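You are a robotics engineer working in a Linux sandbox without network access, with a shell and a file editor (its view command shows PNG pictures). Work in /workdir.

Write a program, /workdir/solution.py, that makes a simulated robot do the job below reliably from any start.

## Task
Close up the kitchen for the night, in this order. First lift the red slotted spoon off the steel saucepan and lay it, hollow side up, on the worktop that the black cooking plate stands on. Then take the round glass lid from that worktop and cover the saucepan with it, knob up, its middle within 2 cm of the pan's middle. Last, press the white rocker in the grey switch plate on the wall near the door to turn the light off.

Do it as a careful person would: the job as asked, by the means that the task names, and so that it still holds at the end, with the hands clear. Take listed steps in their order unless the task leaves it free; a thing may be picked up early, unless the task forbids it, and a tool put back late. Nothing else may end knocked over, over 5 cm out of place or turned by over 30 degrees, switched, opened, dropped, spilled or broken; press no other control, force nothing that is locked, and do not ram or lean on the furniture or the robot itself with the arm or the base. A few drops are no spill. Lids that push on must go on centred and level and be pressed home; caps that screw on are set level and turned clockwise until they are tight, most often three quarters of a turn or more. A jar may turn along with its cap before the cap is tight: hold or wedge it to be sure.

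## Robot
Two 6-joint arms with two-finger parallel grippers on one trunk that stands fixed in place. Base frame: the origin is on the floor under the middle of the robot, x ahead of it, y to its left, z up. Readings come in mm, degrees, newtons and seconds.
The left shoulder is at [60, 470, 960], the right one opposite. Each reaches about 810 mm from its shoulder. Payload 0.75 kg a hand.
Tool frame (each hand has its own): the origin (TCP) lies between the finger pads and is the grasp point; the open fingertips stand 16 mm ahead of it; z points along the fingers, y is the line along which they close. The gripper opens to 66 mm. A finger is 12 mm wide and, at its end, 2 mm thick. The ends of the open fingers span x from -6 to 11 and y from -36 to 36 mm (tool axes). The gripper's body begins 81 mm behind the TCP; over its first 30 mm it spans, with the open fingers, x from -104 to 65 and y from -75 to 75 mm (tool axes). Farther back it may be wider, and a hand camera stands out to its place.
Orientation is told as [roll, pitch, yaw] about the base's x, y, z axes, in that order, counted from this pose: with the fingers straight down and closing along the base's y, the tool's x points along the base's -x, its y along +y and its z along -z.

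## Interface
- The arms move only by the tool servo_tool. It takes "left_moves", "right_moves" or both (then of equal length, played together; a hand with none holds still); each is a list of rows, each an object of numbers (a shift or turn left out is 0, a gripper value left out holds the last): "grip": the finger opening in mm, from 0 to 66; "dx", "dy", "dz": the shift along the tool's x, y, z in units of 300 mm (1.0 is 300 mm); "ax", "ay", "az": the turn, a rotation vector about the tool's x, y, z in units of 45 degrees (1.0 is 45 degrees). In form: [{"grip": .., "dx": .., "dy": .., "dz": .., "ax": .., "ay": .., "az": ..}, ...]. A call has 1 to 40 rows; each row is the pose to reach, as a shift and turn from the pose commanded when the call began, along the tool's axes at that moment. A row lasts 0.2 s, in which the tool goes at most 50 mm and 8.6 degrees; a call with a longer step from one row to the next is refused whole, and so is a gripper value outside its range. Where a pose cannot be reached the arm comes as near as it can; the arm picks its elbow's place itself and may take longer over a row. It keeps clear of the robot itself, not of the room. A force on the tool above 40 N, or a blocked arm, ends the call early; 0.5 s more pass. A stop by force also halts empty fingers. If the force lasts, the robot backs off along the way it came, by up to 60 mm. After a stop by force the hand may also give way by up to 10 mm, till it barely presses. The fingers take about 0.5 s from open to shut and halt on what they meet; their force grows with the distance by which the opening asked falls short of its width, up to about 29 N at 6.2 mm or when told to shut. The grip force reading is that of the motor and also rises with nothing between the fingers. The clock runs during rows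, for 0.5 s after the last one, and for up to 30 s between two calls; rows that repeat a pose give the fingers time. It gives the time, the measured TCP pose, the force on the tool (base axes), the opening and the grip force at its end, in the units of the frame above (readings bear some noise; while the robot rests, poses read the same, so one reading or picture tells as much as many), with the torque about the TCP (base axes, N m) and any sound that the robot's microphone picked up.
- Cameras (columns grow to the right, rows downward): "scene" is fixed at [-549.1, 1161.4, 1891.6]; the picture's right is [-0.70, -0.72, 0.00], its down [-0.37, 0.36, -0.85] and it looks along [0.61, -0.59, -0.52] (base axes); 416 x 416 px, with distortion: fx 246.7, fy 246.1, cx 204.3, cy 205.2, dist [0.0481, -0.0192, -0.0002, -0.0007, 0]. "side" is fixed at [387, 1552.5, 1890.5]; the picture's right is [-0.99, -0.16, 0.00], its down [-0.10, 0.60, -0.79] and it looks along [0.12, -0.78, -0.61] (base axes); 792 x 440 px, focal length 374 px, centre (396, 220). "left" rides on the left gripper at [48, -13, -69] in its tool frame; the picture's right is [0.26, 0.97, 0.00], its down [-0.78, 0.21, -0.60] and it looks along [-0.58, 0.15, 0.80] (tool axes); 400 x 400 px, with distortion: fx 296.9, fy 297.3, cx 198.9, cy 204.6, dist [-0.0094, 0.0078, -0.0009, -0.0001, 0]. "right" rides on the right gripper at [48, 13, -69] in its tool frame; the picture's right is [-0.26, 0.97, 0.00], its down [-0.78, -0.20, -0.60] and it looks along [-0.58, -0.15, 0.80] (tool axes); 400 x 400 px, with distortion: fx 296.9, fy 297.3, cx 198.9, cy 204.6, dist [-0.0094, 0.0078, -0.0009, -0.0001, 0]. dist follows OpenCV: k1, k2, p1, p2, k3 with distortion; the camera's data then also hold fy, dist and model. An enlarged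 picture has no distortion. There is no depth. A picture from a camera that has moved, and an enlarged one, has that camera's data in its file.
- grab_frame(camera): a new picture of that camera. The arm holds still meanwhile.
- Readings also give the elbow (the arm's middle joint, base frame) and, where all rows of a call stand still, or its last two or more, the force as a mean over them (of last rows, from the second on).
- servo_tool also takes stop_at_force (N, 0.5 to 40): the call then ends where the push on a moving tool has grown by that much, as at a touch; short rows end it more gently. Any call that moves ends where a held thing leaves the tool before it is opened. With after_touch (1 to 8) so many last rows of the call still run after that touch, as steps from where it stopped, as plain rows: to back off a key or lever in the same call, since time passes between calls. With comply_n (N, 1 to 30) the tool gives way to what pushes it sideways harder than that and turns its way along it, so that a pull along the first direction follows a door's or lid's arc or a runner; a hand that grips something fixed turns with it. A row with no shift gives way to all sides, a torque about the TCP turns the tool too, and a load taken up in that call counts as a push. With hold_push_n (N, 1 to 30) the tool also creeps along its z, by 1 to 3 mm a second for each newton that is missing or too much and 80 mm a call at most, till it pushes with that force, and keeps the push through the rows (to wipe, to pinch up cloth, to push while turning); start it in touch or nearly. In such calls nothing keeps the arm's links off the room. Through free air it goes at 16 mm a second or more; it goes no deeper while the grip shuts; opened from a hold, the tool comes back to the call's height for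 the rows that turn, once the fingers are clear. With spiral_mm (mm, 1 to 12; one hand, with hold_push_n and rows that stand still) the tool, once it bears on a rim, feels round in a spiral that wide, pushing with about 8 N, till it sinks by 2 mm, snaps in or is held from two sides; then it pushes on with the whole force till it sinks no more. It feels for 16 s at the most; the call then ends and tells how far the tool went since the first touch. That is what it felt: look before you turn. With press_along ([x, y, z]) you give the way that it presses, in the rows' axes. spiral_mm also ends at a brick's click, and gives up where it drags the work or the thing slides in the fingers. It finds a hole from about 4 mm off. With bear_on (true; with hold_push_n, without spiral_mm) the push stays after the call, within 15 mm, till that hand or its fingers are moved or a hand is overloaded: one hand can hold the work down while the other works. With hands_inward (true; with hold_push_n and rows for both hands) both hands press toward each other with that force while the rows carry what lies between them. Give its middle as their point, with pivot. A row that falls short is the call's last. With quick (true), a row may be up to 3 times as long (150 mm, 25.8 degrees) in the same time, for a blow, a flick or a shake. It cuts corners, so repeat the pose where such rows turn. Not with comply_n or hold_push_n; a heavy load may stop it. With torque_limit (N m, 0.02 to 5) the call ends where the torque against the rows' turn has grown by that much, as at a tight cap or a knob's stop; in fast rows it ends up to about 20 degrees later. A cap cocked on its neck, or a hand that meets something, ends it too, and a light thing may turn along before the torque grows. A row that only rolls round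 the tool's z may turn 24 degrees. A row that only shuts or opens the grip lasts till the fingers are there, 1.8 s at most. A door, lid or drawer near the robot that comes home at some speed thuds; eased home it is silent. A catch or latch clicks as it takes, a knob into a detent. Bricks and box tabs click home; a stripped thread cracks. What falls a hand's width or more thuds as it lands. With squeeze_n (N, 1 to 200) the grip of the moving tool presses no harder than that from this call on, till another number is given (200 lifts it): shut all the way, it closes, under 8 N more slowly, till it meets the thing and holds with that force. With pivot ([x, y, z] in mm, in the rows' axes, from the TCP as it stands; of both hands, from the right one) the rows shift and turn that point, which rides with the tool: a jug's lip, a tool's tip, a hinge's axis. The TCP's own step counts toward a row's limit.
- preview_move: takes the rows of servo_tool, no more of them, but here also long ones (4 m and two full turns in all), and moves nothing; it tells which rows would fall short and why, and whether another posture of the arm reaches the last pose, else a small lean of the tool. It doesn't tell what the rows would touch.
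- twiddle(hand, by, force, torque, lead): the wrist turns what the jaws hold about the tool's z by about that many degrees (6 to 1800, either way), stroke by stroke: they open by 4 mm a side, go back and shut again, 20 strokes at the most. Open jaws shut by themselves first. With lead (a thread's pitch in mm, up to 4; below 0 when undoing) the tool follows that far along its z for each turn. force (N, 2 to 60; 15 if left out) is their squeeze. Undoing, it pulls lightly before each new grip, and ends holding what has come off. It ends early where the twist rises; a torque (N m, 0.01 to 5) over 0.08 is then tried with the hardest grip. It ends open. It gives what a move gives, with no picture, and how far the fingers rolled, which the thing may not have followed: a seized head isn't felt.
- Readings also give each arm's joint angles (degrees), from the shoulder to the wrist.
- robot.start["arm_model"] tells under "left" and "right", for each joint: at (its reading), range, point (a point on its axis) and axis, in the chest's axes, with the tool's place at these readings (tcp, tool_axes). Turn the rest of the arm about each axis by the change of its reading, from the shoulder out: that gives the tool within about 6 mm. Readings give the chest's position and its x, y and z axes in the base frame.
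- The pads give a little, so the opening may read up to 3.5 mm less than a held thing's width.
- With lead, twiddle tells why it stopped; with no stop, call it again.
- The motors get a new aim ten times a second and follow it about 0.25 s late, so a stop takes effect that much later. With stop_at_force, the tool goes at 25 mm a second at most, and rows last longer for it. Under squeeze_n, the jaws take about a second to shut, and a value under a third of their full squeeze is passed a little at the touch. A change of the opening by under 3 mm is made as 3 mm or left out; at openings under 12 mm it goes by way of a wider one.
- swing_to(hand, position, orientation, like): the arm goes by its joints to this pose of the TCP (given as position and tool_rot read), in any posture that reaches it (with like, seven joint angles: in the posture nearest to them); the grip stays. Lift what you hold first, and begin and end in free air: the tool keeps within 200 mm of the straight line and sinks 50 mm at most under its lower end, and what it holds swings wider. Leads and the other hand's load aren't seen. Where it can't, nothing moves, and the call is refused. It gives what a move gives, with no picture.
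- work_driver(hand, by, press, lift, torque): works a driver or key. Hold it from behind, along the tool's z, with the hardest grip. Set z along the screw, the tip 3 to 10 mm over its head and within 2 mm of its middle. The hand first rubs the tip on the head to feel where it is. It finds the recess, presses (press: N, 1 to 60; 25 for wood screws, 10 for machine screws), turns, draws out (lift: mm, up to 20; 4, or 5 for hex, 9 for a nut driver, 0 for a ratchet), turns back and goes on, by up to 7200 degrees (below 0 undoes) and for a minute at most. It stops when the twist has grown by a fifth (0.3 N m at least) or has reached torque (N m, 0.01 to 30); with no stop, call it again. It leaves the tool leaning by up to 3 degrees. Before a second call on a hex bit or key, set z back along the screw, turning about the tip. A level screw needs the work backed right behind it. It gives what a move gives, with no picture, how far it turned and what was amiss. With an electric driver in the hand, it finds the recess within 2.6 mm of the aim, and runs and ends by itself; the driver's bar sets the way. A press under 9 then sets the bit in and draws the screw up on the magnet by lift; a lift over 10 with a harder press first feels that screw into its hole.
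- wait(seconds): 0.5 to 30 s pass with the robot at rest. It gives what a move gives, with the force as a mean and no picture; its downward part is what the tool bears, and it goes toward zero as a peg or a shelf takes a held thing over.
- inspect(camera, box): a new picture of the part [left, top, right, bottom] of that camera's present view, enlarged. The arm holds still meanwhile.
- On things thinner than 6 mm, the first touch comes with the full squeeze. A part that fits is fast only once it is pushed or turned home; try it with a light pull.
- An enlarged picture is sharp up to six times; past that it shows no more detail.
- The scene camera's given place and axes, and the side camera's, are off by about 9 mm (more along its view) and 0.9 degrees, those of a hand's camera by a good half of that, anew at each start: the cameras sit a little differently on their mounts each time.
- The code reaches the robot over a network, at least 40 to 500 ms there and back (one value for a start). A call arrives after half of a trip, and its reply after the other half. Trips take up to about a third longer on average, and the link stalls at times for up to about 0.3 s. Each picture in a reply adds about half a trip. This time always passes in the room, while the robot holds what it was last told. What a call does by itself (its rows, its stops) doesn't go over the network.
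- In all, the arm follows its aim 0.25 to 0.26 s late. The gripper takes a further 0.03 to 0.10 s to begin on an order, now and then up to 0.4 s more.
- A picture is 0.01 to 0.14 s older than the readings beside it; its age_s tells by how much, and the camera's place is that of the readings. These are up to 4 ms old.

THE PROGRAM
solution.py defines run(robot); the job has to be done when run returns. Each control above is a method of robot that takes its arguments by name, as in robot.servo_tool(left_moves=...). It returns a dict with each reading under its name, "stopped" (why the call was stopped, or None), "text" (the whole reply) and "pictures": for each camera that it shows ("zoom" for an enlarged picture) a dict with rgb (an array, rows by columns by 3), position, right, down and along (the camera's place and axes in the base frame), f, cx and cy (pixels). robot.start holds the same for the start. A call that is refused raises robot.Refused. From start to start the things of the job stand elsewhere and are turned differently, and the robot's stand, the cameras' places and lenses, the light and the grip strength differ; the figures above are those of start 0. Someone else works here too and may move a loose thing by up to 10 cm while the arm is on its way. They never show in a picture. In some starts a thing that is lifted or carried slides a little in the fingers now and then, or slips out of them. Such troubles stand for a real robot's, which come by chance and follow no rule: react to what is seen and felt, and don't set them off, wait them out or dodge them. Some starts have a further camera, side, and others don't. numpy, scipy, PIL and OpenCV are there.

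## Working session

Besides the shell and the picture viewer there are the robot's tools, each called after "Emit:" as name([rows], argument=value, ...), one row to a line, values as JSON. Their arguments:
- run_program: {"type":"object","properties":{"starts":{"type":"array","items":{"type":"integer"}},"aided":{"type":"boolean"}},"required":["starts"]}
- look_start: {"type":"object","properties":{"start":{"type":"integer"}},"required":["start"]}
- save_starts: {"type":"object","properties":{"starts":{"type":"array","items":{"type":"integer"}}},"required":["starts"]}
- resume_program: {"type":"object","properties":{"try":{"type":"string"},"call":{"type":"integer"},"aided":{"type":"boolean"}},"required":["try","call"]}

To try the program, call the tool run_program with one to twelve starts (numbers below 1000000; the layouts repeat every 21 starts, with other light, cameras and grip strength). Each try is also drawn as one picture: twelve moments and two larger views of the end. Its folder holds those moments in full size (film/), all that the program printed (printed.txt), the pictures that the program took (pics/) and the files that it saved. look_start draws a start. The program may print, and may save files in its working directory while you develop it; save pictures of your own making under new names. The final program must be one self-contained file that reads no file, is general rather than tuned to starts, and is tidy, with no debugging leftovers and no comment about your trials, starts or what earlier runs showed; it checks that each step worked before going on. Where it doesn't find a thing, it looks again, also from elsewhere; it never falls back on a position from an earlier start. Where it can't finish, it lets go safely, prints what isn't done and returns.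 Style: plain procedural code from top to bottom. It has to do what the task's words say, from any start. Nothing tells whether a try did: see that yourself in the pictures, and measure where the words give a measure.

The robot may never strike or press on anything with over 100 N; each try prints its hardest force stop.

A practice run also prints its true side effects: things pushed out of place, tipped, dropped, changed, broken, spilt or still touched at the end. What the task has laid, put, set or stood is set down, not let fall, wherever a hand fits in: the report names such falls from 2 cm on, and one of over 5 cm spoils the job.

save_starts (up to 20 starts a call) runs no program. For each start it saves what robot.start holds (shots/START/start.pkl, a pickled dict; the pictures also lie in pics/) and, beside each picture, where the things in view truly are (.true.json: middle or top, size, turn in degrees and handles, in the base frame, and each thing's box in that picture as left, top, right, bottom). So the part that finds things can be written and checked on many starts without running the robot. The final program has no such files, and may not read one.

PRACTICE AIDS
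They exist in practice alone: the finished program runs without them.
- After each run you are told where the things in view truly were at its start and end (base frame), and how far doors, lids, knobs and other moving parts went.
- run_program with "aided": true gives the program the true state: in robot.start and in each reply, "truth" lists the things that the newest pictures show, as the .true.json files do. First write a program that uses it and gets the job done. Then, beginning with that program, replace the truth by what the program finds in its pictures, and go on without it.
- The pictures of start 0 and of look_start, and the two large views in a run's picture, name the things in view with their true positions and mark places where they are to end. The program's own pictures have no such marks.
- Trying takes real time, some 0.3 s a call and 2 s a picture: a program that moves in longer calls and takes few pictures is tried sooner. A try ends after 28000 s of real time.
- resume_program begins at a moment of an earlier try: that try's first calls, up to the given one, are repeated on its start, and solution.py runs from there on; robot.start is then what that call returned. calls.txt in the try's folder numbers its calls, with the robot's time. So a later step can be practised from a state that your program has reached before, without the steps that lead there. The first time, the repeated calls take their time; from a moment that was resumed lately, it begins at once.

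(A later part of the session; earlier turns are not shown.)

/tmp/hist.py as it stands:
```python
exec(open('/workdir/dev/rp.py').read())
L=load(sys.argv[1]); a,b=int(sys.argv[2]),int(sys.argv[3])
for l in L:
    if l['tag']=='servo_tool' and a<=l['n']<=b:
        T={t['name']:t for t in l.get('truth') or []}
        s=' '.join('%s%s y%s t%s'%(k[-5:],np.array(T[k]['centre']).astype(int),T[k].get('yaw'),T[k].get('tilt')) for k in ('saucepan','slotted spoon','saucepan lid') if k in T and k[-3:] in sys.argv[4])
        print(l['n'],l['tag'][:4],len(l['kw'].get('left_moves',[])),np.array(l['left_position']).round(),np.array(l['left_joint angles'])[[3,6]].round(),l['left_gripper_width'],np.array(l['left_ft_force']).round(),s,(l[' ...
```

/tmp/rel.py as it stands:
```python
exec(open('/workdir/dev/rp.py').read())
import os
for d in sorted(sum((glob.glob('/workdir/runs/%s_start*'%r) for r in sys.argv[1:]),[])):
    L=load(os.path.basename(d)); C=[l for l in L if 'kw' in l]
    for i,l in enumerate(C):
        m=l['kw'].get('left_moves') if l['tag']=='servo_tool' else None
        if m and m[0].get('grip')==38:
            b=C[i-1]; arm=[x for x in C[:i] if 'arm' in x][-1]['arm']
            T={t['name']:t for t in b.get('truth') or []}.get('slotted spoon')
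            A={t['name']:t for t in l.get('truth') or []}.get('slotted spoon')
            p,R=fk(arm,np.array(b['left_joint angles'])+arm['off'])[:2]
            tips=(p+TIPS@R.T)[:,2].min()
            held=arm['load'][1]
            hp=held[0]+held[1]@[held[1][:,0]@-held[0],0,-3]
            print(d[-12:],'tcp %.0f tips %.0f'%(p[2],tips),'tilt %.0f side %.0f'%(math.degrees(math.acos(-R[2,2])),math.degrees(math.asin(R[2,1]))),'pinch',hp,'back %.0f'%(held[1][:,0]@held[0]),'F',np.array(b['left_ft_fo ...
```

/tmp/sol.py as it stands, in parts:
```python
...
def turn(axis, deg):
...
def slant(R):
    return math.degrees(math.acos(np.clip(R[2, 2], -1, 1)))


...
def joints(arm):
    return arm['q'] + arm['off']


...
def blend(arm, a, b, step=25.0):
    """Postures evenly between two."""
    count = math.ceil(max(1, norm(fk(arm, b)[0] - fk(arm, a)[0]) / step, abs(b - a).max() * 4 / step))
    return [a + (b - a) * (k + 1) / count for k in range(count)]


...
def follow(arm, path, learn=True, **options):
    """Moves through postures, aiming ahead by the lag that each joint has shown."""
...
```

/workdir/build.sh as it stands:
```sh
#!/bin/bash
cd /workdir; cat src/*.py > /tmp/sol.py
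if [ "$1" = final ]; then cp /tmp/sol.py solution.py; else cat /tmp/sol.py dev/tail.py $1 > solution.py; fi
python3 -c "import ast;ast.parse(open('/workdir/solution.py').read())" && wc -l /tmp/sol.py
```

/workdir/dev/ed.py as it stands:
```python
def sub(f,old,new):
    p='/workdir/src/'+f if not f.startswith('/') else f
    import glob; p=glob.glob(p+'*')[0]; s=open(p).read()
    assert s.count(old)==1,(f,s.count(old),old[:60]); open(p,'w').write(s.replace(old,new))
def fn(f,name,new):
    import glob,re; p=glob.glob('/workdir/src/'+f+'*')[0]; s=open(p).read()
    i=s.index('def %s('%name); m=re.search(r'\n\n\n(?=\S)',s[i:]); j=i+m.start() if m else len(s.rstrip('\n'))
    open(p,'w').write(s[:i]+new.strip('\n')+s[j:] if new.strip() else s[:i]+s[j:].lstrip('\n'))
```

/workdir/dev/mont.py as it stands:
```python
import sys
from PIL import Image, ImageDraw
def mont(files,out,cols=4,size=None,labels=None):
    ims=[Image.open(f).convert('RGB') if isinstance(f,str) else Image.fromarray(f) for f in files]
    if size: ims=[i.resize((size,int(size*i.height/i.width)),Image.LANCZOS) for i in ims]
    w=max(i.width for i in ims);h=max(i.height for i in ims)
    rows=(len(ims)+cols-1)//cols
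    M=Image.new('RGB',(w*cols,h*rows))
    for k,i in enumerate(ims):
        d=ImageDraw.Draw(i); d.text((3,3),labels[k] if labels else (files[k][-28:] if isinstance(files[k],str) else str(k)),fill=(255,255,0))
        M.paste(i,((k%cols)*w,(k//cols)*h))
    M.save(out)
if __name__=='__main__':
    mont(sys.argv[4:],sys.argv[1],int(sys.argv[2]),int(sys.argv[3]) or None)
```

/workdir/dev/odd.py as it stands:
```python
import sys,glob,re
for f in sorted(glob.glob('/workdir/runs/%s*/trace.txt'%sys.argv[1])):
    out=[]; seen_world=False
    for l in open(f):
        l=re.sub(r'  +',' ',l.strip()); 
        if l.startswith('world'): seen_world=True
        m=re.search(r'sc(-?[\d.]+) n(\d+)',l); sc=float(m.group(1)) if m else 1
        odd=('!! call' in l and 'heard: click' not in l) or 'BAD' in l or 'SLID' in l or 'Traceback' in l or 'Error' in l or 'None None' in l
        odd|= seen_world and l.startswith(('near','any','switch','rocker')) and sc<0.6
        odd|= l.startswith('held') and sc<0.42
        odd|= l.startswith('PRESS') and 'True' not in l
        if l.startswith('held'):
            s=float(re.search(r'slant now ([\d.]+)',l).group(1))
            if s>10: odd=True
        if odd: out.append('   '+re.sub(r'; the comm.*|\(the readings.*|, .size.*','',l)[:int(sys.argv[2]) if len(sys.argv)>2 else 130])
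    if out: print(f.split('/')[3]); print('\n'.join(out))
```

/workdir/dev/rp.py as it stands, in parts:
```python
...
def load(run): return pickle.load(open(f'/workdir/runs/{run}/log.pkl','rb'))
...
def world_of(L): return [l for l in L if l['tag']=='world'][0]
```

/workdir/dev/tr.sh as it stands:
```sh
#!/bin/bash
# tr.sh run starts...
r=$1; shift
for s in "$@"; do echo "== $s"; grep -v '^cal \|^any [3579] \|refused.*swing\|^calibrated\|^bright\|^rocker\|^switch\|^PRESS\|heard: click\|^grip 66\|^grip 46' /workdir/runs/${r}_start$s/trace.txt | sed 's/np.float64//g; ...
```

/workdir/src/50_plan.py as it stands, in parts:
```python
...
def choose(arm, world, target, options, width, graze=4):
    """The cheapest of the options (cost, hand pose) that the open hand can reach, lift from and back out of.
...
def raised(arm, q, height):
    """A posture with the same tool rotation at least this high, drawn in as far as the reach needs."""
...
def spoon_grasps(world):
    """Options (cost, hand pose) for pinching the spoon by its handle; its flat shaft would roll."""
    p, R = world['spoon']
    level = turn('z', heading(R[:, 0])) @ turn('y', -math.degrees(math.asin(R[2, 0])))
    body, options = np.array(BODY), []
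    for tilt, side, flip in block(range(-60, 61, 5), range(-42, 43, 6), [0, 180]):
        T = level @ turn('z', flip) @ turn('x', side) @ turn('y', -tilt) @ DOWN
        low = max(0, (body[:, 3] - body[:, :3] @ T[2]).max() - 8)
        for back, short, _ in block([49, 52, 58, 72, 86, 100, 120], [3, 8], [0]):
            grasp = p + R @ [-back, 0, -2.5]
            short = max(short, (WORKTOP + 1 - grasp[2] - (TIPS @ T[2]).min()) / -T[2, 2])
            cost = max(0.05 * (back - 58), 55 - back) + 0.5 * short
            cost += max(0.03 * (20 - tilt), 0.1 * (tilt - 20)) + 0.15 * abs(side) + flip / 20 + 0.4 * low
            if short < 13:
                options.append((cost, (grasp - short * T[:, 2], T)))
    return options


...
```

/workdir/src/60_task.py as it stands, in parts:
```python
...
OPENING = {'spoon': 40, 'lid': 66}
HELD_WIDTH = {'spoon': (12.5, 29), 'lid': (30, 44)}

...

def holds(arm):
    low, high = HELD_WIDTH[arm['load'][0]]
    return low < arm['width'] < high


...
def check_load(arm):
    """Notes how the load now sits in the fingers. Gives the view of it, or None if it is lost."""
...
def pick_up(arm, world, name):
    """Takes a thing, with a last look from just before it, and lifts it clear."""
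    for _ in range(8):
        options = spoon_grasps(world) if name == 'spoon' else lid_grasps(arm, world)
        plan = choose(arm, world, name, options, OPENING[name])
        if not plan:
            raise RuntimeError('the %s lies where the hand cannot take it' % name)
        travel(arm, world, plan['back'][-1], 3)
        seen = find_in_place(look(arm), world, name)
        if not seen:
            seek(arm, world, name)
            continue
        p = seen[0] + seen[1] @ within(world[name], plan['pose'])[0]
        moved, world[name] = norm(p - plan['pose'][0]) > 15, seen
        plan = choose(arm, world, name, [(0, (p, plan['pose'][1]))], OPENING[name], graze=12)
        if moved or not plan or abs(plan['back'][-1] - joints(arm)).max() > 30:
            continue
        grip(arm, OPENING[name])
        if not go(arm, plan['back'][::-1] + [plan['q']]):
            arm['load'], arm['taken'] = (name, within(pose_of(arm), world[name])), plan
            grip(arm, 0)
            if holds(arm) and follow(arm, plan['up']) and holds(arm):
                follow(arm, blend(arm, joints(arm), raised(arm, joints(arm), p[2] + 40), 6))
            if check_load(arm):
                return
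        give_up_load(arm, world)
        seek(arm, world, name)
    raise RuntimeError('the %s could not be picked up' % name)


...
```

Emit:
run_program(starts=[239,248,235,251,238,253,249], aided=true)

```text
start 239: the program ran to its end; ended at 137 s after 43 calls; force stops 0; side effects: none; picture: runs/032_start239/film.png
truly, at the start (base frame, mm): slotted spoon middle [690.0, 544.0, 1078.0], turned 149.0 degrees; right sink unit worktop top [688.0, 678.0, 910.0], turned -90.0 degrees; saucepan lid middle [565.0, 934.0, 939.0], turned -5.0 degrees; saucepan middle [697.0, 477.0, 1024.0], turned -71.0 degrees; light switch rocker middle [100.0, -635.0, 1243.0], turned to 7.0 degrees (shut -7.0, open 7.0); induction plate heat dial middle [497.0, 420.0, 947.0], turned to 210.0 degrees (shut 210.0, open 0.0); induction plate middle [673.0, 500.0, 942.0], turned -90.0 degrees
truly, at the end (base frame, mm): slotted spoon middle [518.0, 763.0, 922.0], turned -179.0 degrees; right sink unit worktop top [688.0, 678.0, 910.0], turned -90.0 degrees; saucepan lid middle [565.0, 934.0, 939.0], turned -5.0 degrees; saucepan middle [698.0, 476.0, 1024.0], turned -71.0 degrees; light switch rocker middle [100.0, -635.0, 1243.0], turned to 7.0 degrees (shut -7.0, open 7.0)
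truly, parts that move: light switch rocker turns from -7 (shut) to 7 (open) degrees: 7 at the start, 7 to 7 on the way, 7 at the end; induction plate heat dial turns from 210 (shut) to 0 (open) degrees: 210 at the start, 210 to 210 on the way, 210 at the end; top sink unit drawer slides from 0 (shut) to 475 (open) mm: 0 at the start, 0 to 0 on the way, 0 at the end; second sink unit drawer slides from 0 (shut) to 475 (open) mm: 0 at the start, 0 to 0 on the way, 0 at the end
Not done: laying the spoon on the worktop, covering the pan, turning the light off. Reason: the spoon lies where the hand cannot take it.

start 248: the program ran to its end; ended at 227 s after 99 calls; force stops 0; side effects: none; picture: runs/032_start248/film.png
truly, at the start (base frame, mm): slotted spoon middle [688.0, 358.0, 1078.0], turned 42.0 degrees; right sink unit worktop top [688.0, 578.0, 910.0], turned -90.0 degrees; saucepan lid middle [508.0, 883.0, 939.0], turned 27.0 degrees; saucepan middle [623.0, 371.0, 1024.0], turned -178.0 degrees; light switch rocker middle [100.0, -735.0, 1243.0], turned to 7.0 degrees (shut -7.0, open 7.0); induction plate middle [673.0, 400.0, 942.0], turned -90.0 degrees
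truly, at the end (base frame, mm): slotted spoon middle [567.0, 679.0, 922.0], turned 41.0 degrees; right sink unit worktop top [688.0, 578.0, 910.0], turned -90.0 degrees; saucepan lid middle [706.0, 373.0, 1090.0], turned -13.0 degrees; saucepan middle [623.0, 371.0, 1024.0], turned -178.0 degrees; light switch rocker middle [100.0, -735.0, 1243.0], turned to -7.0 degrees (shut -7.0, open 7.0); induction plate middle [673.0, 400.0, 942.0], turned -90.0 degrees; induction plate heat dial middle [497.0, 320.0, 947.0], turned to 210.0 degrees (shut 210.0, open 0.0)
truly, parts that move: light switch rocker turns from -7 (shut) to 7 (open) degrees: 7 at the start, -7 to 7 on the way, -7 at the end; induction plate heat dial turns from 210 (shut) to 0 (open) degrees: 210 at the start, 210 to 210 on the way, 210 at the end; top sink unit drawer slides from 0 (shut) to 475 (open) mm: 0 at the start, 0 to 0 on the way, 0 at the end; second sink unit drawer slides from 0 (shut) to 475 (open) mm: 0 at the start, 0 to 0 on the way, 0 at the end
Done: the spoon lies on the worktop, the lid is on the pan and the light is off.

start 235: the program ran to its end; ended at 245 s after 96 calls; force stops 0; side effects: none; picture: runs/032_start235/film.png
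truly, at the start (base frame, mm): slotted spoon middle [533.0, 475.0, 1078.0], turned -155.0 degrees; right sink unit worktop top [588.0, 678.0, 910.0], turned -90.0 degrees; saucepan lid middle [485.0, 988.0, 939.0], turned 100.0 degrees; saucepan middle [592.0, 444.0, 1024.0], turned -15.0 degrees; light switch rocker middle [0.0, -635.0, 1243.0], turned to 7.0 degrees (shut -7.0, open 7.0); induction plate heat dial middle [397.0, 420.0, 947.0], turned to 210.0 degrees (shut 210.0, open 0.0); induction plate middle [573.0, 500.0, 942.0], turned -90.0 degrees
truly, at the end (base frame, mm): slotted spoon middle [532.0, 761.0, 922.0], turned 176.0 degrees; right sink unit worktop top [588.0, 678.0, 910.0], turned -90.0 degrees; saucepan lid middle [512.0, 466.0, 1090.0], turned 49.0 degrees; saucepan middle [592.0, 444.0, 1024.0], turned -15.0 degrees; light switch rocker middle [0.0, -635.0, 1243.0], turned to -6.9 degrees (shut -7.0, open 7.0); induction plate heat dial middle [397.0, 420.0, 947.0], turned to 210.0 degrees (shut 210.0, open 0.0); induction plate middle [573.0, 500.0, 942.0], turned -90.0 degrees
truly, parts that move: light switch rocker turns from -7 (shut) to 7 (open) degrees: 7 at the start, -6.9 to 7 on the way, -6.9 at the end; induction plate heat dial turns from 210 (shut) to 0 (open) degrees: 210 at the start, 210 to 210 on the way, 210 at the end; top sink unit drawer slides from 0 (shut) to 475 (open) mm: 0 at the start, 0 to 0 on the way, 0 at the end; second sink unit drawer slides from 0 (shut) to 475 (open) mm: 0 at the start, 0 to 0 on the way, 0 at the end
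Done: the spoon lies on the worktop, the lid is on the pan and the light is off.

start 251: the program ran to its end; ended at 196 s after 90 calls; force stops 0; side effects: none; picture: runs/032_start251/film.png
truly, at the start (base frame, mm): slotted spoon middle [550.0, 532.0, 1078.0], turned 134.0 degrees; right sink unit worktop top [588.0, 678.0, 910.0], turned -90.0 degrees; saucepan lid middle [431.0, 863.0, 939.0], turned -162.0 degrees; saucepan middle [540.0, 466.0, 1024.0], turned -86.0 degrees; light switch rocker middle [0.0, -635.0, 1243.0], turned to 7.0 degrees (shut -7.0, open 7.0); induction plate heat dial middle [397.0, 420.0, 947.0], turned to 210.0 degrees (shut 210.0, open 0.0); induction plate middle [573.0, 500.0, 942.0], turned -90.0 degrees
truly, at the end (base frame, mm): slotted spoon middle [459.0, 730.0, 922.0], turned -177.0 degrees; right sink unit worktop top [588.0, 678.0, 910.0], turned -90.0 degrees; saucepan lid middle [533.0, 549.0, 1091.0], turned 161.0 degrees; saucepan middle [540.0, 466.0, 1024.0], turned -86.0 degrees; light switch rocker middle [0.0, -635.0, 1243.0], turned to -6.9 degrees (shut -7.0, open 7.0); induction plate middle [573.0, 500.0, 942.0], turned -90.0 degrees; induction plate heat dial middle [397.0, 420.0, 947.0], turned to 210.0 degrees (shut 210.0, open 0.0)
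truly, parts that move: light switch rocker turns from -7 (shut) to 7 (open) degrees: 7 at the start, -6.9 to 7 on the way, -6.9 at the end; induction plate heat dial turns from 210 (shut) to 0 (open) degrees: 210 at the start, 210 to 210 on the way, 210 at the end; top sink unit drawer slides from 0 (shut) to 475 (open) mm: 0 at the start, 0 to 0 on the way, 0 at the end; second sink unit drawer slides from 0 (shut) to 475 (open) mm: 0 at the start, 0 to 0 on the way, 0 at the end
Done: the spoon lies on the worktop, the lid is on the pan and the light is off.

start 238: the program ran to its end; ended at 188 s after 91 calls; force stops 0; side effects: none; picture: runs/032_start238/film.png
truly, at the start (base frame, mm): slotted spoon middle [551.0, 539.0, 1078.0], turned 151.0 degrees; right sink unit worktop top [588.0, 678.0, 910.0], turned -90.0 degrees; saucepan lid middle [512.0, 773.0, 939.0], turned 101.0 degrees; saucepan middle [561.0, 473.0, 1024.0], turned -69.0 degrees; light switch rocker middle [0.0, -635.0, 1243.0], turned to 7.0 degrees (shut -7.0, open 7.0); induction plate heat dial middle [397.0, 420.0, 947.0], turned to 210.0 degrees (shut 210.0, open 0.0); induction plate middle [573.0, 500.0, 942.0], turned -90.0 degrees
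truly, at the end (base frame, mm): slotted spoon middle [353.0, 697.0, 922.0], turned 88.0 degrees; right sink unit worktop top [588.0, 678.0, 910.0], turned -90.0 degrees; saucepan lid middle [531.0, 551.0, 1090.0], turned 75.0 degrees; saucepan middle [561.0, 473.0, 1024.0], turned -69.0 degrees; light switch rocker middle [0.0, -635.0, 1243.0], turned to -6.9 degrees (shut -7.0, open 7.0); induction plate heat dial middle [397.0, 420.0, 947.0], turned to 210.0 degrees (shut 210.0, open 0.0); induction plate middle [573.0, 500.0, 942.0], turned -90.0 degrees
truly, parts that move: light switch rocker turns from -7 (shut) to 7 (open) degrees: 7 at the start, -6.9 to 7 on the way, -6.9 at the end; induction plate heat dial turns from 210 (shut) to 0 (open) degrees: 210 at the start, 210 to 210 on the way, 210 at the end; top sink unit drawer slides from 0 (shut) to 475 (open) mm: 0 at the start, 0 to 0 on the way, 0 at the end; second sink unit drawer slides from 0 (shut) to 475 (open) mm: 0 at the start, 0 to 0 on the way, 0 at the end
Done: the spoon lies on the worktop, the lid is on the pan and the light is off.

start 253: the program ran to its end; ended at 202 s after 90 calls; force stops 0; side effects: none; picture: runs/032_start253/film.png
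truly, at the start (base frame, mm): slotted spoon middle [660.0, 509.0, 1078.0], turned 82.0 degrees; right sink unit worktop top [588.0, 678.0, 910.0], turned -90.0 degrees; saucepan lid middle [489.0, 989.0, 939.0], turned 8.0 degrees; saucepan middle [601.0, 476.0, 1024.0], turned -138.0 degrees; light switch rocker middle [0.0, -635.0, 1243.0], turned to 7.0 degrees (shut -7.0, open 7.0); induction plate heat dial middle [397.0, 420.0, 947.0], turned to 210.0 degrees (shut 210.0, open 0.0); induction plate middle [573.0, 500.0, 942.0], turned -90.0 degrees
truly, at the end (base frame, mm): slotted spoon middle [498.0, 736.0, 922.0], turned 7.0 degrees; right sink unit worktop top [588.0, 678.0, 910.0], turned -90.0 degrees; saucepan lid middle [663.0, 533.0, 1090.0], turned -35.0 degrees; saucepan middle [601.0, 476.0, 1024.0], turned -138.0 degrees; light switch rocker middle [0.0, -635.0, 1243.0], turned to -6.9 degrees (shut -7.0, open 7.0); induction plate middle [573.0, 500.0, 942.0], turned -90.0 degrees; induction plate heat dial middle [397.0, 420.0, 947.0], turned to 210.0 degrees (shut 210.0, open 0.0); induction plate plug middle [879.0, 700.0, 1080.0], turned -90.0 degrees
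truly, parts that move: light switch rocker turns from -7 (shut) to 7 (open) degrees: 7 at the start, -6.9 to 7 on the way, -6.9 at the end; induction plate heat dial turns from 210 (shut) to 0 (open) degrees: 210 at the start, 210 to 210 on the way, 210 at the end; top sink unit drawer slides from 0 (shut) to 475 (open) mm: 0 at the start, 0 to 0 on the way, 0 at the end; second sink unit drawer slides from 0 (shut) to 475 (open) mm: 0 at the start, 0 to 0 on the way, 0 at the end
Done: the spoon lies on the worktop, the lid is on the pan and the light is off.

start 249: the program ran to its end; ended at 212 s after 87 calls; force stops 0; side effects: none; picture: runs/032_start249/film.png
truly, at the start (base frame, mm): slotted spoon middle [511.0, 453.0, 1078.0], turned -68.0 degrees; right sink unit worktop top [588.0, 678.0, 910.0], turned -90.0 degrees; saucepan lid middle [474.0, 806.0, 939.0], turned 83.0 degrees; saucepan middle [546.0, 510.0, 1024.0], turned 72.0 degrees; light switch rocker middle [0.0, -635.0, 1243.0], turned to 7.0 degrees (shut -7.0, open 7.0); induction plate heat dial middle [397.0, 420.0, 947.0], turned to 210.0 degrees (shut 210.0, open 0.0); induction plate middle [573.0, 500.0, 942.0], turned -90.0 degrees
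truly, at the end (base frame, mm): slotted spoon middle [343.0, 581.0, 922.0], turned -88.0 degrees; right sink unit worktop top [588.0, 678.0, 910.0], turned -90.0 degrees; saucepan lid middle [520.0, 431.0, 1090.0], turned 39.0 degrees; saucepan middle [546.0, 510.0, 1024.0], turned 72.0 degrees; light switch rocker middle [0.0, -635.0, 1243.0], turned to -6.9 degrees (shut -7.0, open 7.0); induction plate heat dial middle [397.0, 420.0, 947.0], turned to 210.0 degrees (shut 210.0, open 0.0); induction plate middle [573.0, 500.0, 942.0], turned -90.0 degrees
truly, parts that move: light switch rocker turns from -7 (shut) to 7 (open) degrees: 7 at the start, -6.9 to 7 on the way, -6.9 at the end; induction plate heat dial turns from 210 (shut) to 0 (open) degrees: 210 at the start, 210 to 210 on the way, 210 at the end; top sink unit drawer slides from 0 (shut) to 475 (open) mm: 0 at the start, 0 to 0 on the way, 0 at the end; second sink unit drawer slides from 0 (shut) to 475 (open) mm: 0 at the start, 0 to 0 on the way, 0 at the end
Done: the spoon lies on the worktop, the lid is on the pan and the light is off.
```

```bash
cd /workdir && python3 /tmp/rel.py 031 032; python3 dev/odd.py 032 170
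```

```text
031_start224 tcp 936 tips 911 tilt 26 side -25 pinch [ 0.  -0.8  0.1] back 96 F [1. 3. 7.] (932.0, [904.0, 960.0], 6) 922.0
032_start235 tcp 936 tips 914 tilt 32 side 11 pinch [ 0.3 -0.   0.7] back 93 F [4. 2. 7.] (930.0, [902.0, 958.0], 14) 922.0
032_start238 tcp 929 tips 912 tilt 23 side -0 pinch [ 0.7 -0.8 -2.6] back 96 F [1. 1. 6.] (932.0, [909.0, 955.0], 4) 922.0
032_start239 tcp 979 tips 952 tilt 62 side 49 pinch [ 2.3 -1.   3.4] back 35 F [1. 0. 3.] (977.0, [937.0, 1017.0], 18) 922.0
032_start248 tcp 939 tips 912 tilt 34 side -32 pinch [ 1.3 -0.   3.6] back 98 F [2. 2. 5.] (931.0, [904.0, 958.0], 5) 922.0
032_start249 tcp 932 tips 912 tilt 8 side -8 pinch [ 0.8 -0.   7.2] back 90 F [2. 2. 6.] (927.0, [904.0, 951.0], 8) 922.0
032_start251 tcp 934 tips 915 tilt 12 side 5 pinch [-0.6 -0.5  4. ] back 94 F [3. 3. 5.] (929.0, [903.0, 955.0], 8) 922.0
032_start253 tcp 937 tips 912 tilt 24 side -23 pinch [ 0.7 -1.5  2.9] back 80 F [1. 1. 5.] (931.0, [903.0, 960.0], 8) 922.0
032_start235
   held 33 spoon sc0.51 n83 [7 0 6] p[ 82.5 -1.8 -42.3] sl149.7 w 21.1 change [ 1.8 -2. -8.2] [18.5 -1.6 1.6] slant now 19.9 true tilt 6
   held 37 spoon sc0.52 n72 [5 0 7] p[ 81.9 -0.1 -34.5] sl155.0 w 21.1 change [-0.6 1.6 7.9] [-6.4 2.7 -1.6] slant now 10.6 true tilt 21
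032_start239
   held 30 spoon sc0.56 n32 [6 0 7] p[ 30.3 1.1 -18.1] sl127.8 w 12.8 change [-8.3 0.3 6.7] [13.1 0.5 -0.9] slant now 12.4 true tilt 33
   held 33 spoon sc0.50 n30 [5 0 7] p[ 30.2 1. -17.2] sl122.3 w 12.6 change [-0.1 -0.1 0.9] [ 8.2 0.7 -0. ] slant now 10.7 true tilt 22
   choose spoon 10 None None 0.0s
032_start249
   held 29 spoon sc0.60 n149 [7 3 9] p[-88.9 0.4 14.2] sl162.7 w 22.1 change [-3. 0.2 6.2] [16.6 1.2 0.6] slant now 16.3 true tilt 1
   held 31 spoon sc0.73 n157 [6 4 9] p[-85. 0. 11.9] sl170.3 w 22.1 change [ 3.9 -0.4 -2.2] [-8.2 -0.8 -0.4] slant now 10.4 true tilt 17
032_start251
   held 33 spoon sc0.73 n147 [7 0 9] p[-84.5 -0.1 -3.2] sl173.6 w 21.6 change [ 8.2 -0.2 10.4] [-2.6 5.2 0.1] slant now 12.4 true tilt 11
032_start253
   held 33 spoon sc0.75 n119 [6 5 8] p[-86.2 0.1 25.6] sl152.3 w 20.2 change [-8.4 1.4 5. ] [-9.2 0.8 -0.2] slant now 13.1 true tilt 17
```

```bash
cd /workdir && W=220 dev/tr.sh 032 239; python3 /tmp/hist.py 032_start239 20 44 pan,oon; python3 - <<'EOF'
import pickle
L=pickle.load(open('/workdir/runs/032_start239/log.pkl','rb'))
for l in L:
    if l.get('n') in (34,35,36,37): print(l['n'], l['text'][:260].replace('\n',' | '))
EOF
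```

```text
== 239
world {'pan': (([ 666.5, 555.8, 1064.5]), -72), 'lid': (([560. , 931.1, 918.5]), 0), 'spoon': (([ 684.9, 544.8, 1075.6]), 149)} true [([ 670. , 555.5, 1064. ]), ([565., 934., 919.]), ([ 690., 544., 1073.])] -71.0
choose spoon 10500 [ -4. 38. 0. 40. -0. 58. -45.] [ 723.7 517.3 1078.3] 0.3s
near 23 spoon 12 sc0.72 n87 [7 0 7] p[ 680.9 546.2 1076.4] sl1.1 d [-4. 1.5 0.8] true [ 690. 544. 1073.]
near 23 spoon 12 sc0.79 n166 [7 0 7 8 8] p[ 686.3 543.5 1075.8] sl0.8 d [ 1.4 -1.2 0.3] true [ 690. 544. 1073.]
choose spoon 1 [ -4. 39. 0. 39. -1. 58. -45.] [ 725.5 516.5 1078.4] 0.0s
grip 40 -> 40.0 tcp [ 686.1 512.9 1116.6]
grip 0 -> 12.8 tcp [ 725.8 514.3 1077.9]
held 30 spoon sc0.56 n32 [6 0 7] p[ 30.3 1.1 -18.1] sl127.8 w 12.8 change [-8.3 0.3 6.7] [13.1 0.5 -0.9] slant now 12.4 true tilt 33
choose spoon 3086 [ -36. 25. 0. 97. 82. 19. -146.] [575.8 765.8 939.4] 0.3s
held 33 spoon sc0.50 n30 [5 0 7] p[ 30.2 1. -17.2] sl122.3 w 12.6 change [-0.1 -0.1 0.9] [ 8.2 0.7 -0. ] slant now 10.7 true tilt 22
choose spoon 3080 [ -27. 29. 0. 94. -107. 14. 55.] [592.1 791.1 939.6] 0.5s
grip 38 -> 38.2 tcp [557.7 769.8 978.2]
any 39 spoon sc0.95 n114 [8 8 9] p[515.5 762.6 921.4] sl1.5 OK true [518. 763. 917.] 2.2s
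any 43 lid sc0.72 n76 [3 5 5] p[552.6 927.9 922.8] sl2.0 OK true [565. 934. 919.] 0.6s
choose spoon 10 None None 0.0s
21 serv 40 [ 627.  535. 1177.] [69. 13.] 66.0 [-19.  -2. -11.] cepan[ 697  477 1024] y-71.0 t0 spoon[ 690  544 1078] y149.0 t1 
22 serv 16 [ 687.  512. 1120.] [ 50. -45.] 66.0 [-26.  -1. -12.] cepan[ 697  477 1024] y-71.0 t0 spoon[ 690  544 1078] y149.0 t1 
24 serv 4 [ 688.  512. 1120.] [ 49. -46.] 40.0 [-24.  -1. -13.] cepan[ 697  477 1024] y-71.0 t0 spoon[ 690  544 1078] y149.0 t1 
25 serv 9 [ 725.  517. 1080.] [ 39. -45.] 40.0 [-31.  -2. -12.] cepan[ 697  477 1024] y-71.0 t0 spoon[ 690  544 1078] y149.0 t1 
26 serv 1 [ 726.  518. 1080.] [ 38. -45.] 40.0 [-30.  -1. -10.] cepan[ 697  477 1024] y-71.0 t0 spoon[ 690  544 1078] y149.0 t1 
27 serv 1 [ 727.  518. 1079.] [ 38. -44.] 40.0 [-19.   0.  -8.] cepan[ 698  477 1024] y-71.0 t0 spoon[ 691  543 1078] y149.0 t1 
28 serv 4 [ 727.  514. 1082.] [ 38. -44.] 12.8 [-29.  -2. -12.] cepan[ 698  476 1024] y-71.0 t0 spoon[ 690  537 1083] y149.0 t33 
29 serv 6 [ 718.  515. 1115.] [ 28. -46.] 12.8 [-20.  -1. -12.] cepan[ 698  476 1024] y-71.0 t0 spoon[ 680  538 1117] y149.0 t33 
31 serv 40 [ 583.  765. 1162.] [ 66. -87.] 12.6 [5. 4. 7.] cepan[ 698  476 1024] y-71.0 t0 spoon[ 544  785 1159] y152.0 t22 
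32 serv 10 [576. 767. 982.] [  94. -128.] 12.6 [2. 3. 5.] cepan[ 698  476 1024] y-71.0 t0 spoon[537 786 980] y153.0 t22 
34 serv 37 [560. 768. 980.] [102.  47.] 12.2 [1. 0. 3.] cepan[ 698  476 1024] y-71.0 t0 spoon[516 771 977] y178.0 t18 
35 serv 4 [560. 768. 978.] [102.  46.] 38.2 [-2. -1. -1.] cepan[ 698  476 1024] y-71.0 t0 spoon[518 763 922] y-179.0 t16 
36 serv 8 [527. 733. 994.] [111.  41.] 38.2 [14.  7. -5.] cepan[ 698  476 1024] y-71.0 t0 spoon[518 763 922] y-179.0 t16 
37 serv 4 [526. 733. 993.] [111.  38.] 66.0 [-3. -0. -1.] cepan[ 698  476 1024] y-71.0 t0 spoon[518 763 922] y-179.0 t16 
38 serv 29 [ 457.  788. 1181.] [  49. -166.] 66.0 [-15. -14. -17.] cepan[ 698  476 1024] y-71.0 t0 spoon[518 763 922] y-179.0 t16 
40 serv 40 [ 400.  805. 1209.] [ 71. -16.] 66.0 [11. 12. 13.] cepan[ 698  476 1024] y-71.0 t0 spoon[518 763 922] y-179.0 t16 
41 serv 40 [ 333.  808. 1226.] [ 92. 134.] 66.0 [7. 9. 7.] cepan[ 698  476 1024] y-71.0 t0 spoon[518 763 922] y-179.0 t16 
42 serv 10 [ 313.  807. 1228.] [ 97. 170.] 66.0 [ 6. 11.  9.] cepan[ 698  476 1024] y-71.0 t0 spoon[518 763 922] y-179.0 t16 
34 time: 101.6 | left_position: [560.1, 768.5, 979.6] | left_tool_rot: [58.0, -28.0, -32.2] | left_ft_force: [1.1, 0.1, 3.3] | left_ft_torque: [0.08, -0.01, 0.3] | left_gripper_width: 12.2 | left_finger_force: 33.0 | left_joint angles: [-26.3, 18.5, 0.0, 102.0, -97.3, 13.6, 46
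35 time: 103.5 | left_position: [559.7, 768.0, 978.5] | left_tool_rot: [57.8, -27.7, -32.2] | left_ft_force: [-1.8, -0.9, -1.2] | left_mean force: [-1.51, -0.55, -0.48] | left_ft_torque: [0.08, 0.03, 0.0] | left_gripper_width: 38.2 | left_finger_force: 0.1 | left_joint angles: [
36 time: 105.8 | left_position: [527.1, 733.1, 994.0] | left_tool_rot: [56.0, -27.8, -32.4] | left_ft_force: [13.8, 7.0, -4.9] | left_ft_torque: [-0.09, -0.05, -0.27] | left_gripper_width: 38.2 | left_finger_force: 0.1 | left_joint angles: [-24.3, 9.7, 0.0, 111.0, -90.5, 13.7,
37 time: 108.3 | left_position: [526.4, 732.8, 992.8] | left_tool_rot: [55.7, -27.4, -32.4] | left_ft_force: [-2.7, -0.4, -1.2] | left_mean force: [-1.63, -0.62, -0.7] | left_ft_torque: [-0.01, -0.01, -0.16] | left_gripper_width: 66.0 | left_finger_force: 0.1 | left_joint angles
```

```bash
cd /workdir && cat > /tmp/e6.py <<'EOF'
exec(open('/workdir/dev/ed.py').read())
fn('60','holds','''def holds(arm):
    return arm['width'] > 3
''')
sub('60',"HELD_WIDTH = {'spoon': (12.5, 29), 'lid': (30, 44)}","# The openings that tell of a sound grip: on the spoon's handle, on the lid's knob.\nHELD_WIDTH = {'spoon': (12.5, 29), 'lid': (30, 44)}")
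sub('60',"""            if holds(arm) and follow(arm, plan['up']) and holds(arm):
                follow(arm, blend(arm, joints(arm), raised(arm, joints(arm), p[2] + 40), 6))
            if check_load(arm):
                return
""","""            if HELD_WIDTH[name][0] < arm['width'] < HELD_WIDTH[name][1]:
                if follow(arm, plan['up']) and holds(arm):
                    follow(arm, blend(arm, joints(arm), raised(arm, joints(arm), p[2] + 40), 6))
                if check_load(arm):
                    return
""")
sub('50',"            if short < 13:\n","            if short < 13 or side == 0:\n")
EOF
python3 /tmp/e6.py && ./build.sh && cat > /tmp/t6.py <<'EOF'
exec(open('/workdir/dev/rp.py').read())
import os
# widths just after real slip-outs
for d in sorted(glob.glob('/workdir/runs/02[3-6]_start*')):
    L=[l for l in load(os.path.basename(d)) if l['tag']=='servo_tool']
    for a,b in zip(L,L[1:]):
        if a['stopped'] and 'left the tool' in a['stopped']: print(d[-12:],a['n'],a['left_gripper_width'],b['left_gripper_width'])
L=load('032_start239'); W=world_of(L); w=W['world']; arm=W['arm']
for x,y in ((518,763),(400,700),(600,740),(650,800),(450,900)):
    out=[]
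    for yaw in range(0,360,45):
        w['spoon']=(np.array([x,y,919.]),turn('z',yaw)); w['lid']=(np.array([500,1150,919.]),np.eye(3))
        p=choose(arm,w,'spoon',spoon_grasps(w),40)
        out.append('--' if not p else 't%.0f/c%.0f'%(180-slant(p['pose'][1]),p['cost']))
    print(x,y,out)
EOF
python3 /tmp/t6.py
```

```text
1342 /tmp/sol.py
/023_start20 61 0.0 0.0
024_start113 64 0.0 0.0
025_start114 41 0.0 0.0
026_start125 52 0.0 9.9
026_start126 77 0.0 0.0
026_start128 81 0.0 0.0
026_start129 100 0.0 46.1
518 763 ['t0/c6', 't0/c6', 't5/c7', 't20/c8', 't20/c8', 't20/c16', 't20/c11', 't0/c7']
400 700 ['t0/c6', 't0/c6', 't0/c6', 't5/c7', 't0/c6', 't0/c15', 't20/c10', 't0/c6']
600 740 ['t10/c7', 't0/c11', '--', 't35/c28', 't25/c14', 't30/c20', 't35/c26', 't30/c12']
650 800 ['t30/c9', 't20/c9', '--', '--', '--', '--', '--', '--']
450 900 ['t10/c7', 't5/c7', 't10/c7', 't25/c16', 't20/c11', 't30/c18', 't20/c15', 't20/c15']
```

Emit:
run_program(starts=[239,260,281,302,323,344], aided=true)

```text
start 239: the program ran to its end; ended at 196 s after 95 calls; force stops 0; side effects: none; picture: runs/033_start239/film.png
truly, at the start (base frame, mm): slotted spoon middle [690.0, 544.0, 1078.0], turned 149.0 degrees; right sink unit worktop top [688.0, 678.0, 910.0], turned -90.0 degrees; saucepan lid middle [565.0, 934.0, 939.0], turned -5.0 degrees; saucepan middle [697.0, 477.0, 1024.0], turned -71.0 degrees; light switch rocker middle [100.0, -635.0, 1243.0], turned to 7.0 degrees (shut -7.0, open 7.0); induction plate heat dial middle [497.0, 420.0, 947.0], turned to 210.0 degrees (shut 210.0, open 0.0); induction plate middle [673.0, 500.0, 942.0], turned -90.0 degrees
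truly, at the end (base frame, mm): slotted spoon middle [595.0, 786.0, 922.0], turned 176.0 degrees; right sink unit worktop top [688.0, 678.0, 910.0], turned -90.0 degrees; saucepan lid middle [672.0, 555.0, 1090.0], turned -36.0 degrees; saucepan middle [698.0, 476.0, 1024.0], turned -71.0 degrees; light switch rocker middle [100.0, -635.0, 1243.0], turned to -6.9 degrees (shut -7.0, open 7.0); induction plate middle [673.0, 500.0, 942.0], turned -90.0 degrees; induction plate heat dial middle [497.0, 420.0, 947.0], turned to 210.0 degrees (shut 210.0, open 0.0)
truly, parts that move: light switch rocker turns from -7 (shut) to 7 (open) degrees: 7 at the start, -6.9 to 7 on the way, -6.9 at the end; induction plate heat dial turns from 210 (shut) to 0 (open) degrees: 210 at the start, 210 to 210 on the way, 210 at the end; top sink unit drawer slides from 0 (shut) to 475 (open) mm: 0 at the start, 0 to 0 on the way, 0 at the end; second sink unit drawer slides from 0 (shut) to 475 (open) mm: 0 at the start, 0 to 0 on the way, 0 at the end
Done: the spoon lies on the worktop, the lid is on the pan and the light is off.

start 260: the program ran to its end; ended at 209 s after 97 calls; force stops 0; side effects: none; picture: runs/033_start260/film.png
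truly, at the start (base frame, mm): slotted spoon middle [690.0, 544.0, 1078.0], turned 149.0 degrees; right sink unit worktop top [688.0, 678.0, 910.0], turned -90.0 degrees; saucepan lid middle [565.0, 934.0, 939.0], turned -5.0 degrees; saucepan middle [697.0, 477.0, 1024.0], turned -71.0 degrees; light switch rocker middle [100.0, -635.0, 1243.0], turned to 7.0 degrees (shut -7.0, open 7.0); induction plate heat dial middle [497.0, 420.0, 947.0], turned to 210.0 degrees (shut 210.0, open 0.0); induction plate middle [673.0, 500.0, 942.0], turned -90.0 degrees
truly, at the end (base frame, mm): slotted spoon middle [518.0, 783.0, 922.0], turned 149.0 degrees; right sink unit worktop top [688.0, 678.0, 910.0], turned -90.0 degrees; saucepan lid middle [669.0, 556.0, 1091.0], turned -40.0 degrees; saucepan middle [697.0, 477.0, 1024.0], turned -71.0 degrees; light switch rocker middle [100.0, -635.0, 1243.0], turned to -6.9 degrees (shut -7.0, open 7.0); induction plate middle [673.0, 500.0, 942.0], turned -90.0 degrees; induction plate heat dial middle [497.0, 420.0, 947.0], turned to 210.0 degrees (shut 210.0, open 0.0)
truly, parts that move: light switch rocker turns from -7 (shut) to 7 (open) degrees: 7 at the start, -6.9 to 7 on the way, -6.9 at the end; induction plate heat dial turns from 210 (shut) to 0 (open) degrees: 210 at the start, 210 to 210 on the way, 210 at the end; top sink unit drawer slides from 0 (shut) to 475 (open) mm: 0 at the start, 0 to 0 on the way, 0 at the end; second sink unit drawer slides from 0 (shut) to 475 (open) mm: 0 at the start, 0 to 0 on the way, 0 at the end
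Done: the spoon lies on the worktop, the lid is on the pan and the light is off.

start 281: the program ran to its end; ended at 246 s after 112 calls; force stops 0; side effects: none; picture: runs/033_start281/film.png
truly, at the start (base frame, mm): slotted spoon middle [690.0, 544.0, 1078.0], turned 149.0 degrees; right sink unit worktop top [688.0, 678.0, 910.0], turned -90.0 degrees; saucepan lid middle [565.0, 934.0, 939.0], turned -5.0 degrees; saucepan middle [697.0, 477.0, 1024.0], turned -71.0 degrees; light switch rocker middle [100.0, -635.0, 1243.0], turned to 7.0 degrees (shut -7.0, open 7.0); induction plate heat dial middle [497.0, 420.0, 947.0], turned to 210.0 degrees (shut 210.0, open 0.0); induction plate middle [673.0, 500.0, 942.0], turned -90.0 degrees
truly, at the end (base frame, mm): slotted spoon middle [587.0, 778.0, 922.0], turned 177.0 degrees; right sink unit worktop top [688.0, 678.0, 910.0], turned -90.0 degrees; saucepan lid middle [672.0, 555.0, 1091.0], turned -45.0 degrees; saucepan middle [698.0, 476.0, 1024.0], turned -71.0 degrees; light switch rocker middle [100.0, -635.0, 1243.0], turned to -6.9 degrees (shut -7.0, open 7.0); induction plate middle [673.0, 500.0, 942.0], turned -90.0 degrees; induction plate heat dial middle [497.0, 420.0, 947.0], turned to 210.0 degrees (shut 210.0, open 0.0)
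truly, parts that move: light switch rocker turns from -7 (shut) to 7 (open) degrees: 7 at the start, -6.9 to 7 on the way, -6.9 at the end; induction plate heat dial turns from 210 (shut) to 0 (open) degrees: 210 at the start, 210 to 210 on the way, 210 at the end; top sink unit drawer slides from 0 (shut) to 475 (open) mm: 0 at the start, 0 to 0 on the way, 0 at the end; second sink unit drawer slides from 0 (shut) to 475 (open) mm: 0 at the start, 0 to 0 on the way, 0 at the end
Done: the spoon lies on the worktop, the lid is on the pan and the light is off.

start 302: the program ran to its end; ended at 214 s after 90 calls; force stops 0; side effects: none; picture: runs/033_start302/film.png
truly, at the start (base frame, mm): slotted spoon middle [690.0, 544.0, 1078.0], turned 149.0 degrees; right sink unit worktop top [688.0, 678.0, 910.0], turned -90.0 degrees; saucepan lid middle [565.0, 934.0, 939.0], turned -5.0 degrees; saucepan middle [697.0, 477.0, 1024.0], turned -71.0 degrees; light switch rocker middle [100.0, -635.0, 1243.0], turned to 7.0 degrees (shut -7.0, open 7.0); induction plate heat dial middle [497.0, 420.0, 947.0], turned to 210.0 degrees (shut 210.0, open 0.0); induction plate middle [673.0, 500.0, 942.0], turned -90.0 degrees
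truly, at the end (base frame, mm): slotted spoon middle [599.0, 777.0, 922.0], turned 177.0 degrees; right sink unit worktop top [688.0, 678.0, 910.0], turned -90.0 degrees; saucepan lid middle [671.0, 555.0, 1090.0], turned -40.0 degrees; saucepan middle [698.0, 477.0, 1024.0], turned -71.0 degrees; light switch rocker middle [100.0, -635.0, 1243.0], turned to -6.9 degrees (shut -7.0, open 7.0); induction plate middle [673.0, 500.0, 942.0], turned -90.0 degrees; induction plate heat dial middle [497.0, 420.0, 947.0], turned to 210.0 degrees (shut 210.0, open 0.0)
truly, parts that move: light switch rocker turns from -7 (shut) to 7 (open) degrees: 7 at the start, -6.9 to 7 on the way, -6.9 at the end; induction plate heat dial turns from 210 (shut) to 0 (open) degrees: 210 at the start, 210 to 210 on the way, 210 at the end; top sink unit drawer slides from 0 (shut) to 475 (open) mm: 0 at the start, 0 to 0 on the way, 0 at the end; second sink unit drawer slides from 0 (shut) to 475 (open) mm: 0 at the start, 0 to 0 on the way, 0 at the end
Done: the spoon lies on the worktop, the lid is on the pan and the light is off.

start 323: the program ran to its end; ended at 217 s after 94 calls; force stops 0; side effects: none; picture: runs/033_start323/film.png
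truly, at the start (base frame, mm): slotted spoon middle [690.0, 544.0, 1078.0], turned 149.0 degrees; right sink unit worktop top [688.0, 678.0, 910.0], turned -90.0 degrees; saucepan lid middle [565.0, 934.0, 939.0], turned -5.0 degrees; saucepan middle [697.0, 477.0, 1024.0], turned -71.0 degrees; light switch rocker middle [100.0, -635.0, 1243.0], turned to 7.0 degrees (shut -7.0, open 7.0); induction plate heat dial middle [497.0, 420.0, 947.0], turned to 210.0 degrees (shut 210.0, open 0.0); induction plate middle [673.0, 500.0, 942.0], turned -90.0 degrees
truly, at the end (base frame, mm): slotted spoon middle [588.0, 778.0, 922.0], turned 177.0 degrees; right sink unit worktop top [688.0, 678.0, 910.0], turned -90.0 degrees; saucepan lid middle [671.0, 557.0, 1090.0], turned -40.0 degrees; saucepan middle [697.0, 477.0, 1024.0], turned -71.0 degrees; light switch rocker middle [100.0, -635.0, 1243.0], turned to -6.9 degrees (shut -7.0, open 7.0); induction plate middle [673.0, 500.0, 942.0], turned -90.0 degrees; induction plate heat dial middle [497.0, 420.0, 947.0], turned to 210.0 degrees (shut 210.0, open 0.0)
truly, parts that move: light switch rocker turns from -7 (shut) to 7 (open) degrees: 7 at the start, -6.9 to 7 on the way, -6.9 at the end; induction plate heat dial turns from 210 (shut) to 0 (open) degrees: 210 at the start, 210 to 210 on the way, 210 at the end; top sink unit drawer slides from 0 (shut) to 475 (open) mm: 0 at the start, 0 to 0 on the way, 0 at the end; second sink unit drawer slides from 0 (shut) to 475 (open) mm: 0 at the start, 0 to 0 on the way, 0 at the end
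Done: the spoon lies on the worktop, the lid is on the pan and the light is off.

start 344: the program ran to its end; ended at 200 s after 87 calls; force stops 0; side effects: none; picture: runs/033_start344/film.png
truly, at the start (base frame, mm): slotted spoon middle [690.0, 544.0, 1078.0], turned 149.0 degrees; right sink unit worktop top [688.0, 678.0, 910.0], turned -90.0 degrees; saucepan lid middle [565.0, 934.0, 939.0], turned -5.0 degrees; saucepan middle [697.0, 477.0, 1024.0], turned -71.0 degrees; light switch rocker middle [100.0, -635.0, 1243.0], turned to 7.0 degrees (shut -7.0, open 7.0); induction plate heat dial middle [497.0, 420.0, 947.0], turned to 210.0 degrees (shut 210.0, open 0.0); induction plate middle [673.0, 500.0, 942.0], turned -90.0 degrees
truly, at the end (base frame, mm): slotted spoon middle [573.0, 785.0, 922.0], turned 168.0 degrees; right sink unit worktop top [688.0, 678.0, 910.0], turned -90.0 degrees; saucepan lid middle [670.0, 556.0, 1090.0], turned -40.0 degrees; saucepan middle [697.0, 477.0, 1024.0], turned -71.0 degrees; light switch rocker middle [100.0, -635.0, 1243.0], turned to -6.9 degrees (shut -7.0, open 7.0); induction plate middle [673.0, 500.0, 942.0], turned -90.0 degrees; induction plate heat dial middle [497.0, 420.0, 947.0], turned to 210.0 degrees (shut 210.0, open 0.0)
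truly, parts that move: light switch rocker turns from -7 (shut) to 7 (open) degrees: 7 at the start, -6.9 to 7 on the way, -6.9 at the end; induction plate heat dial turns from 210 (shut) to 0 (open) degrees: 210 at the start, 210 to 210 on the way, 210 at the end; top sink unit drawer slides from 0 (shut) to 475 (open) mm: 0 at the start, 0 to 0 on the way, 0 at the end; second sink unit drawer slides from 0 (shut) to 475 (open) mm: 0 at the start, 0 to 0 on the way, 0 at the end
Done: the spoon lies on the worktop, the lid is on the pan and the light is off.
```

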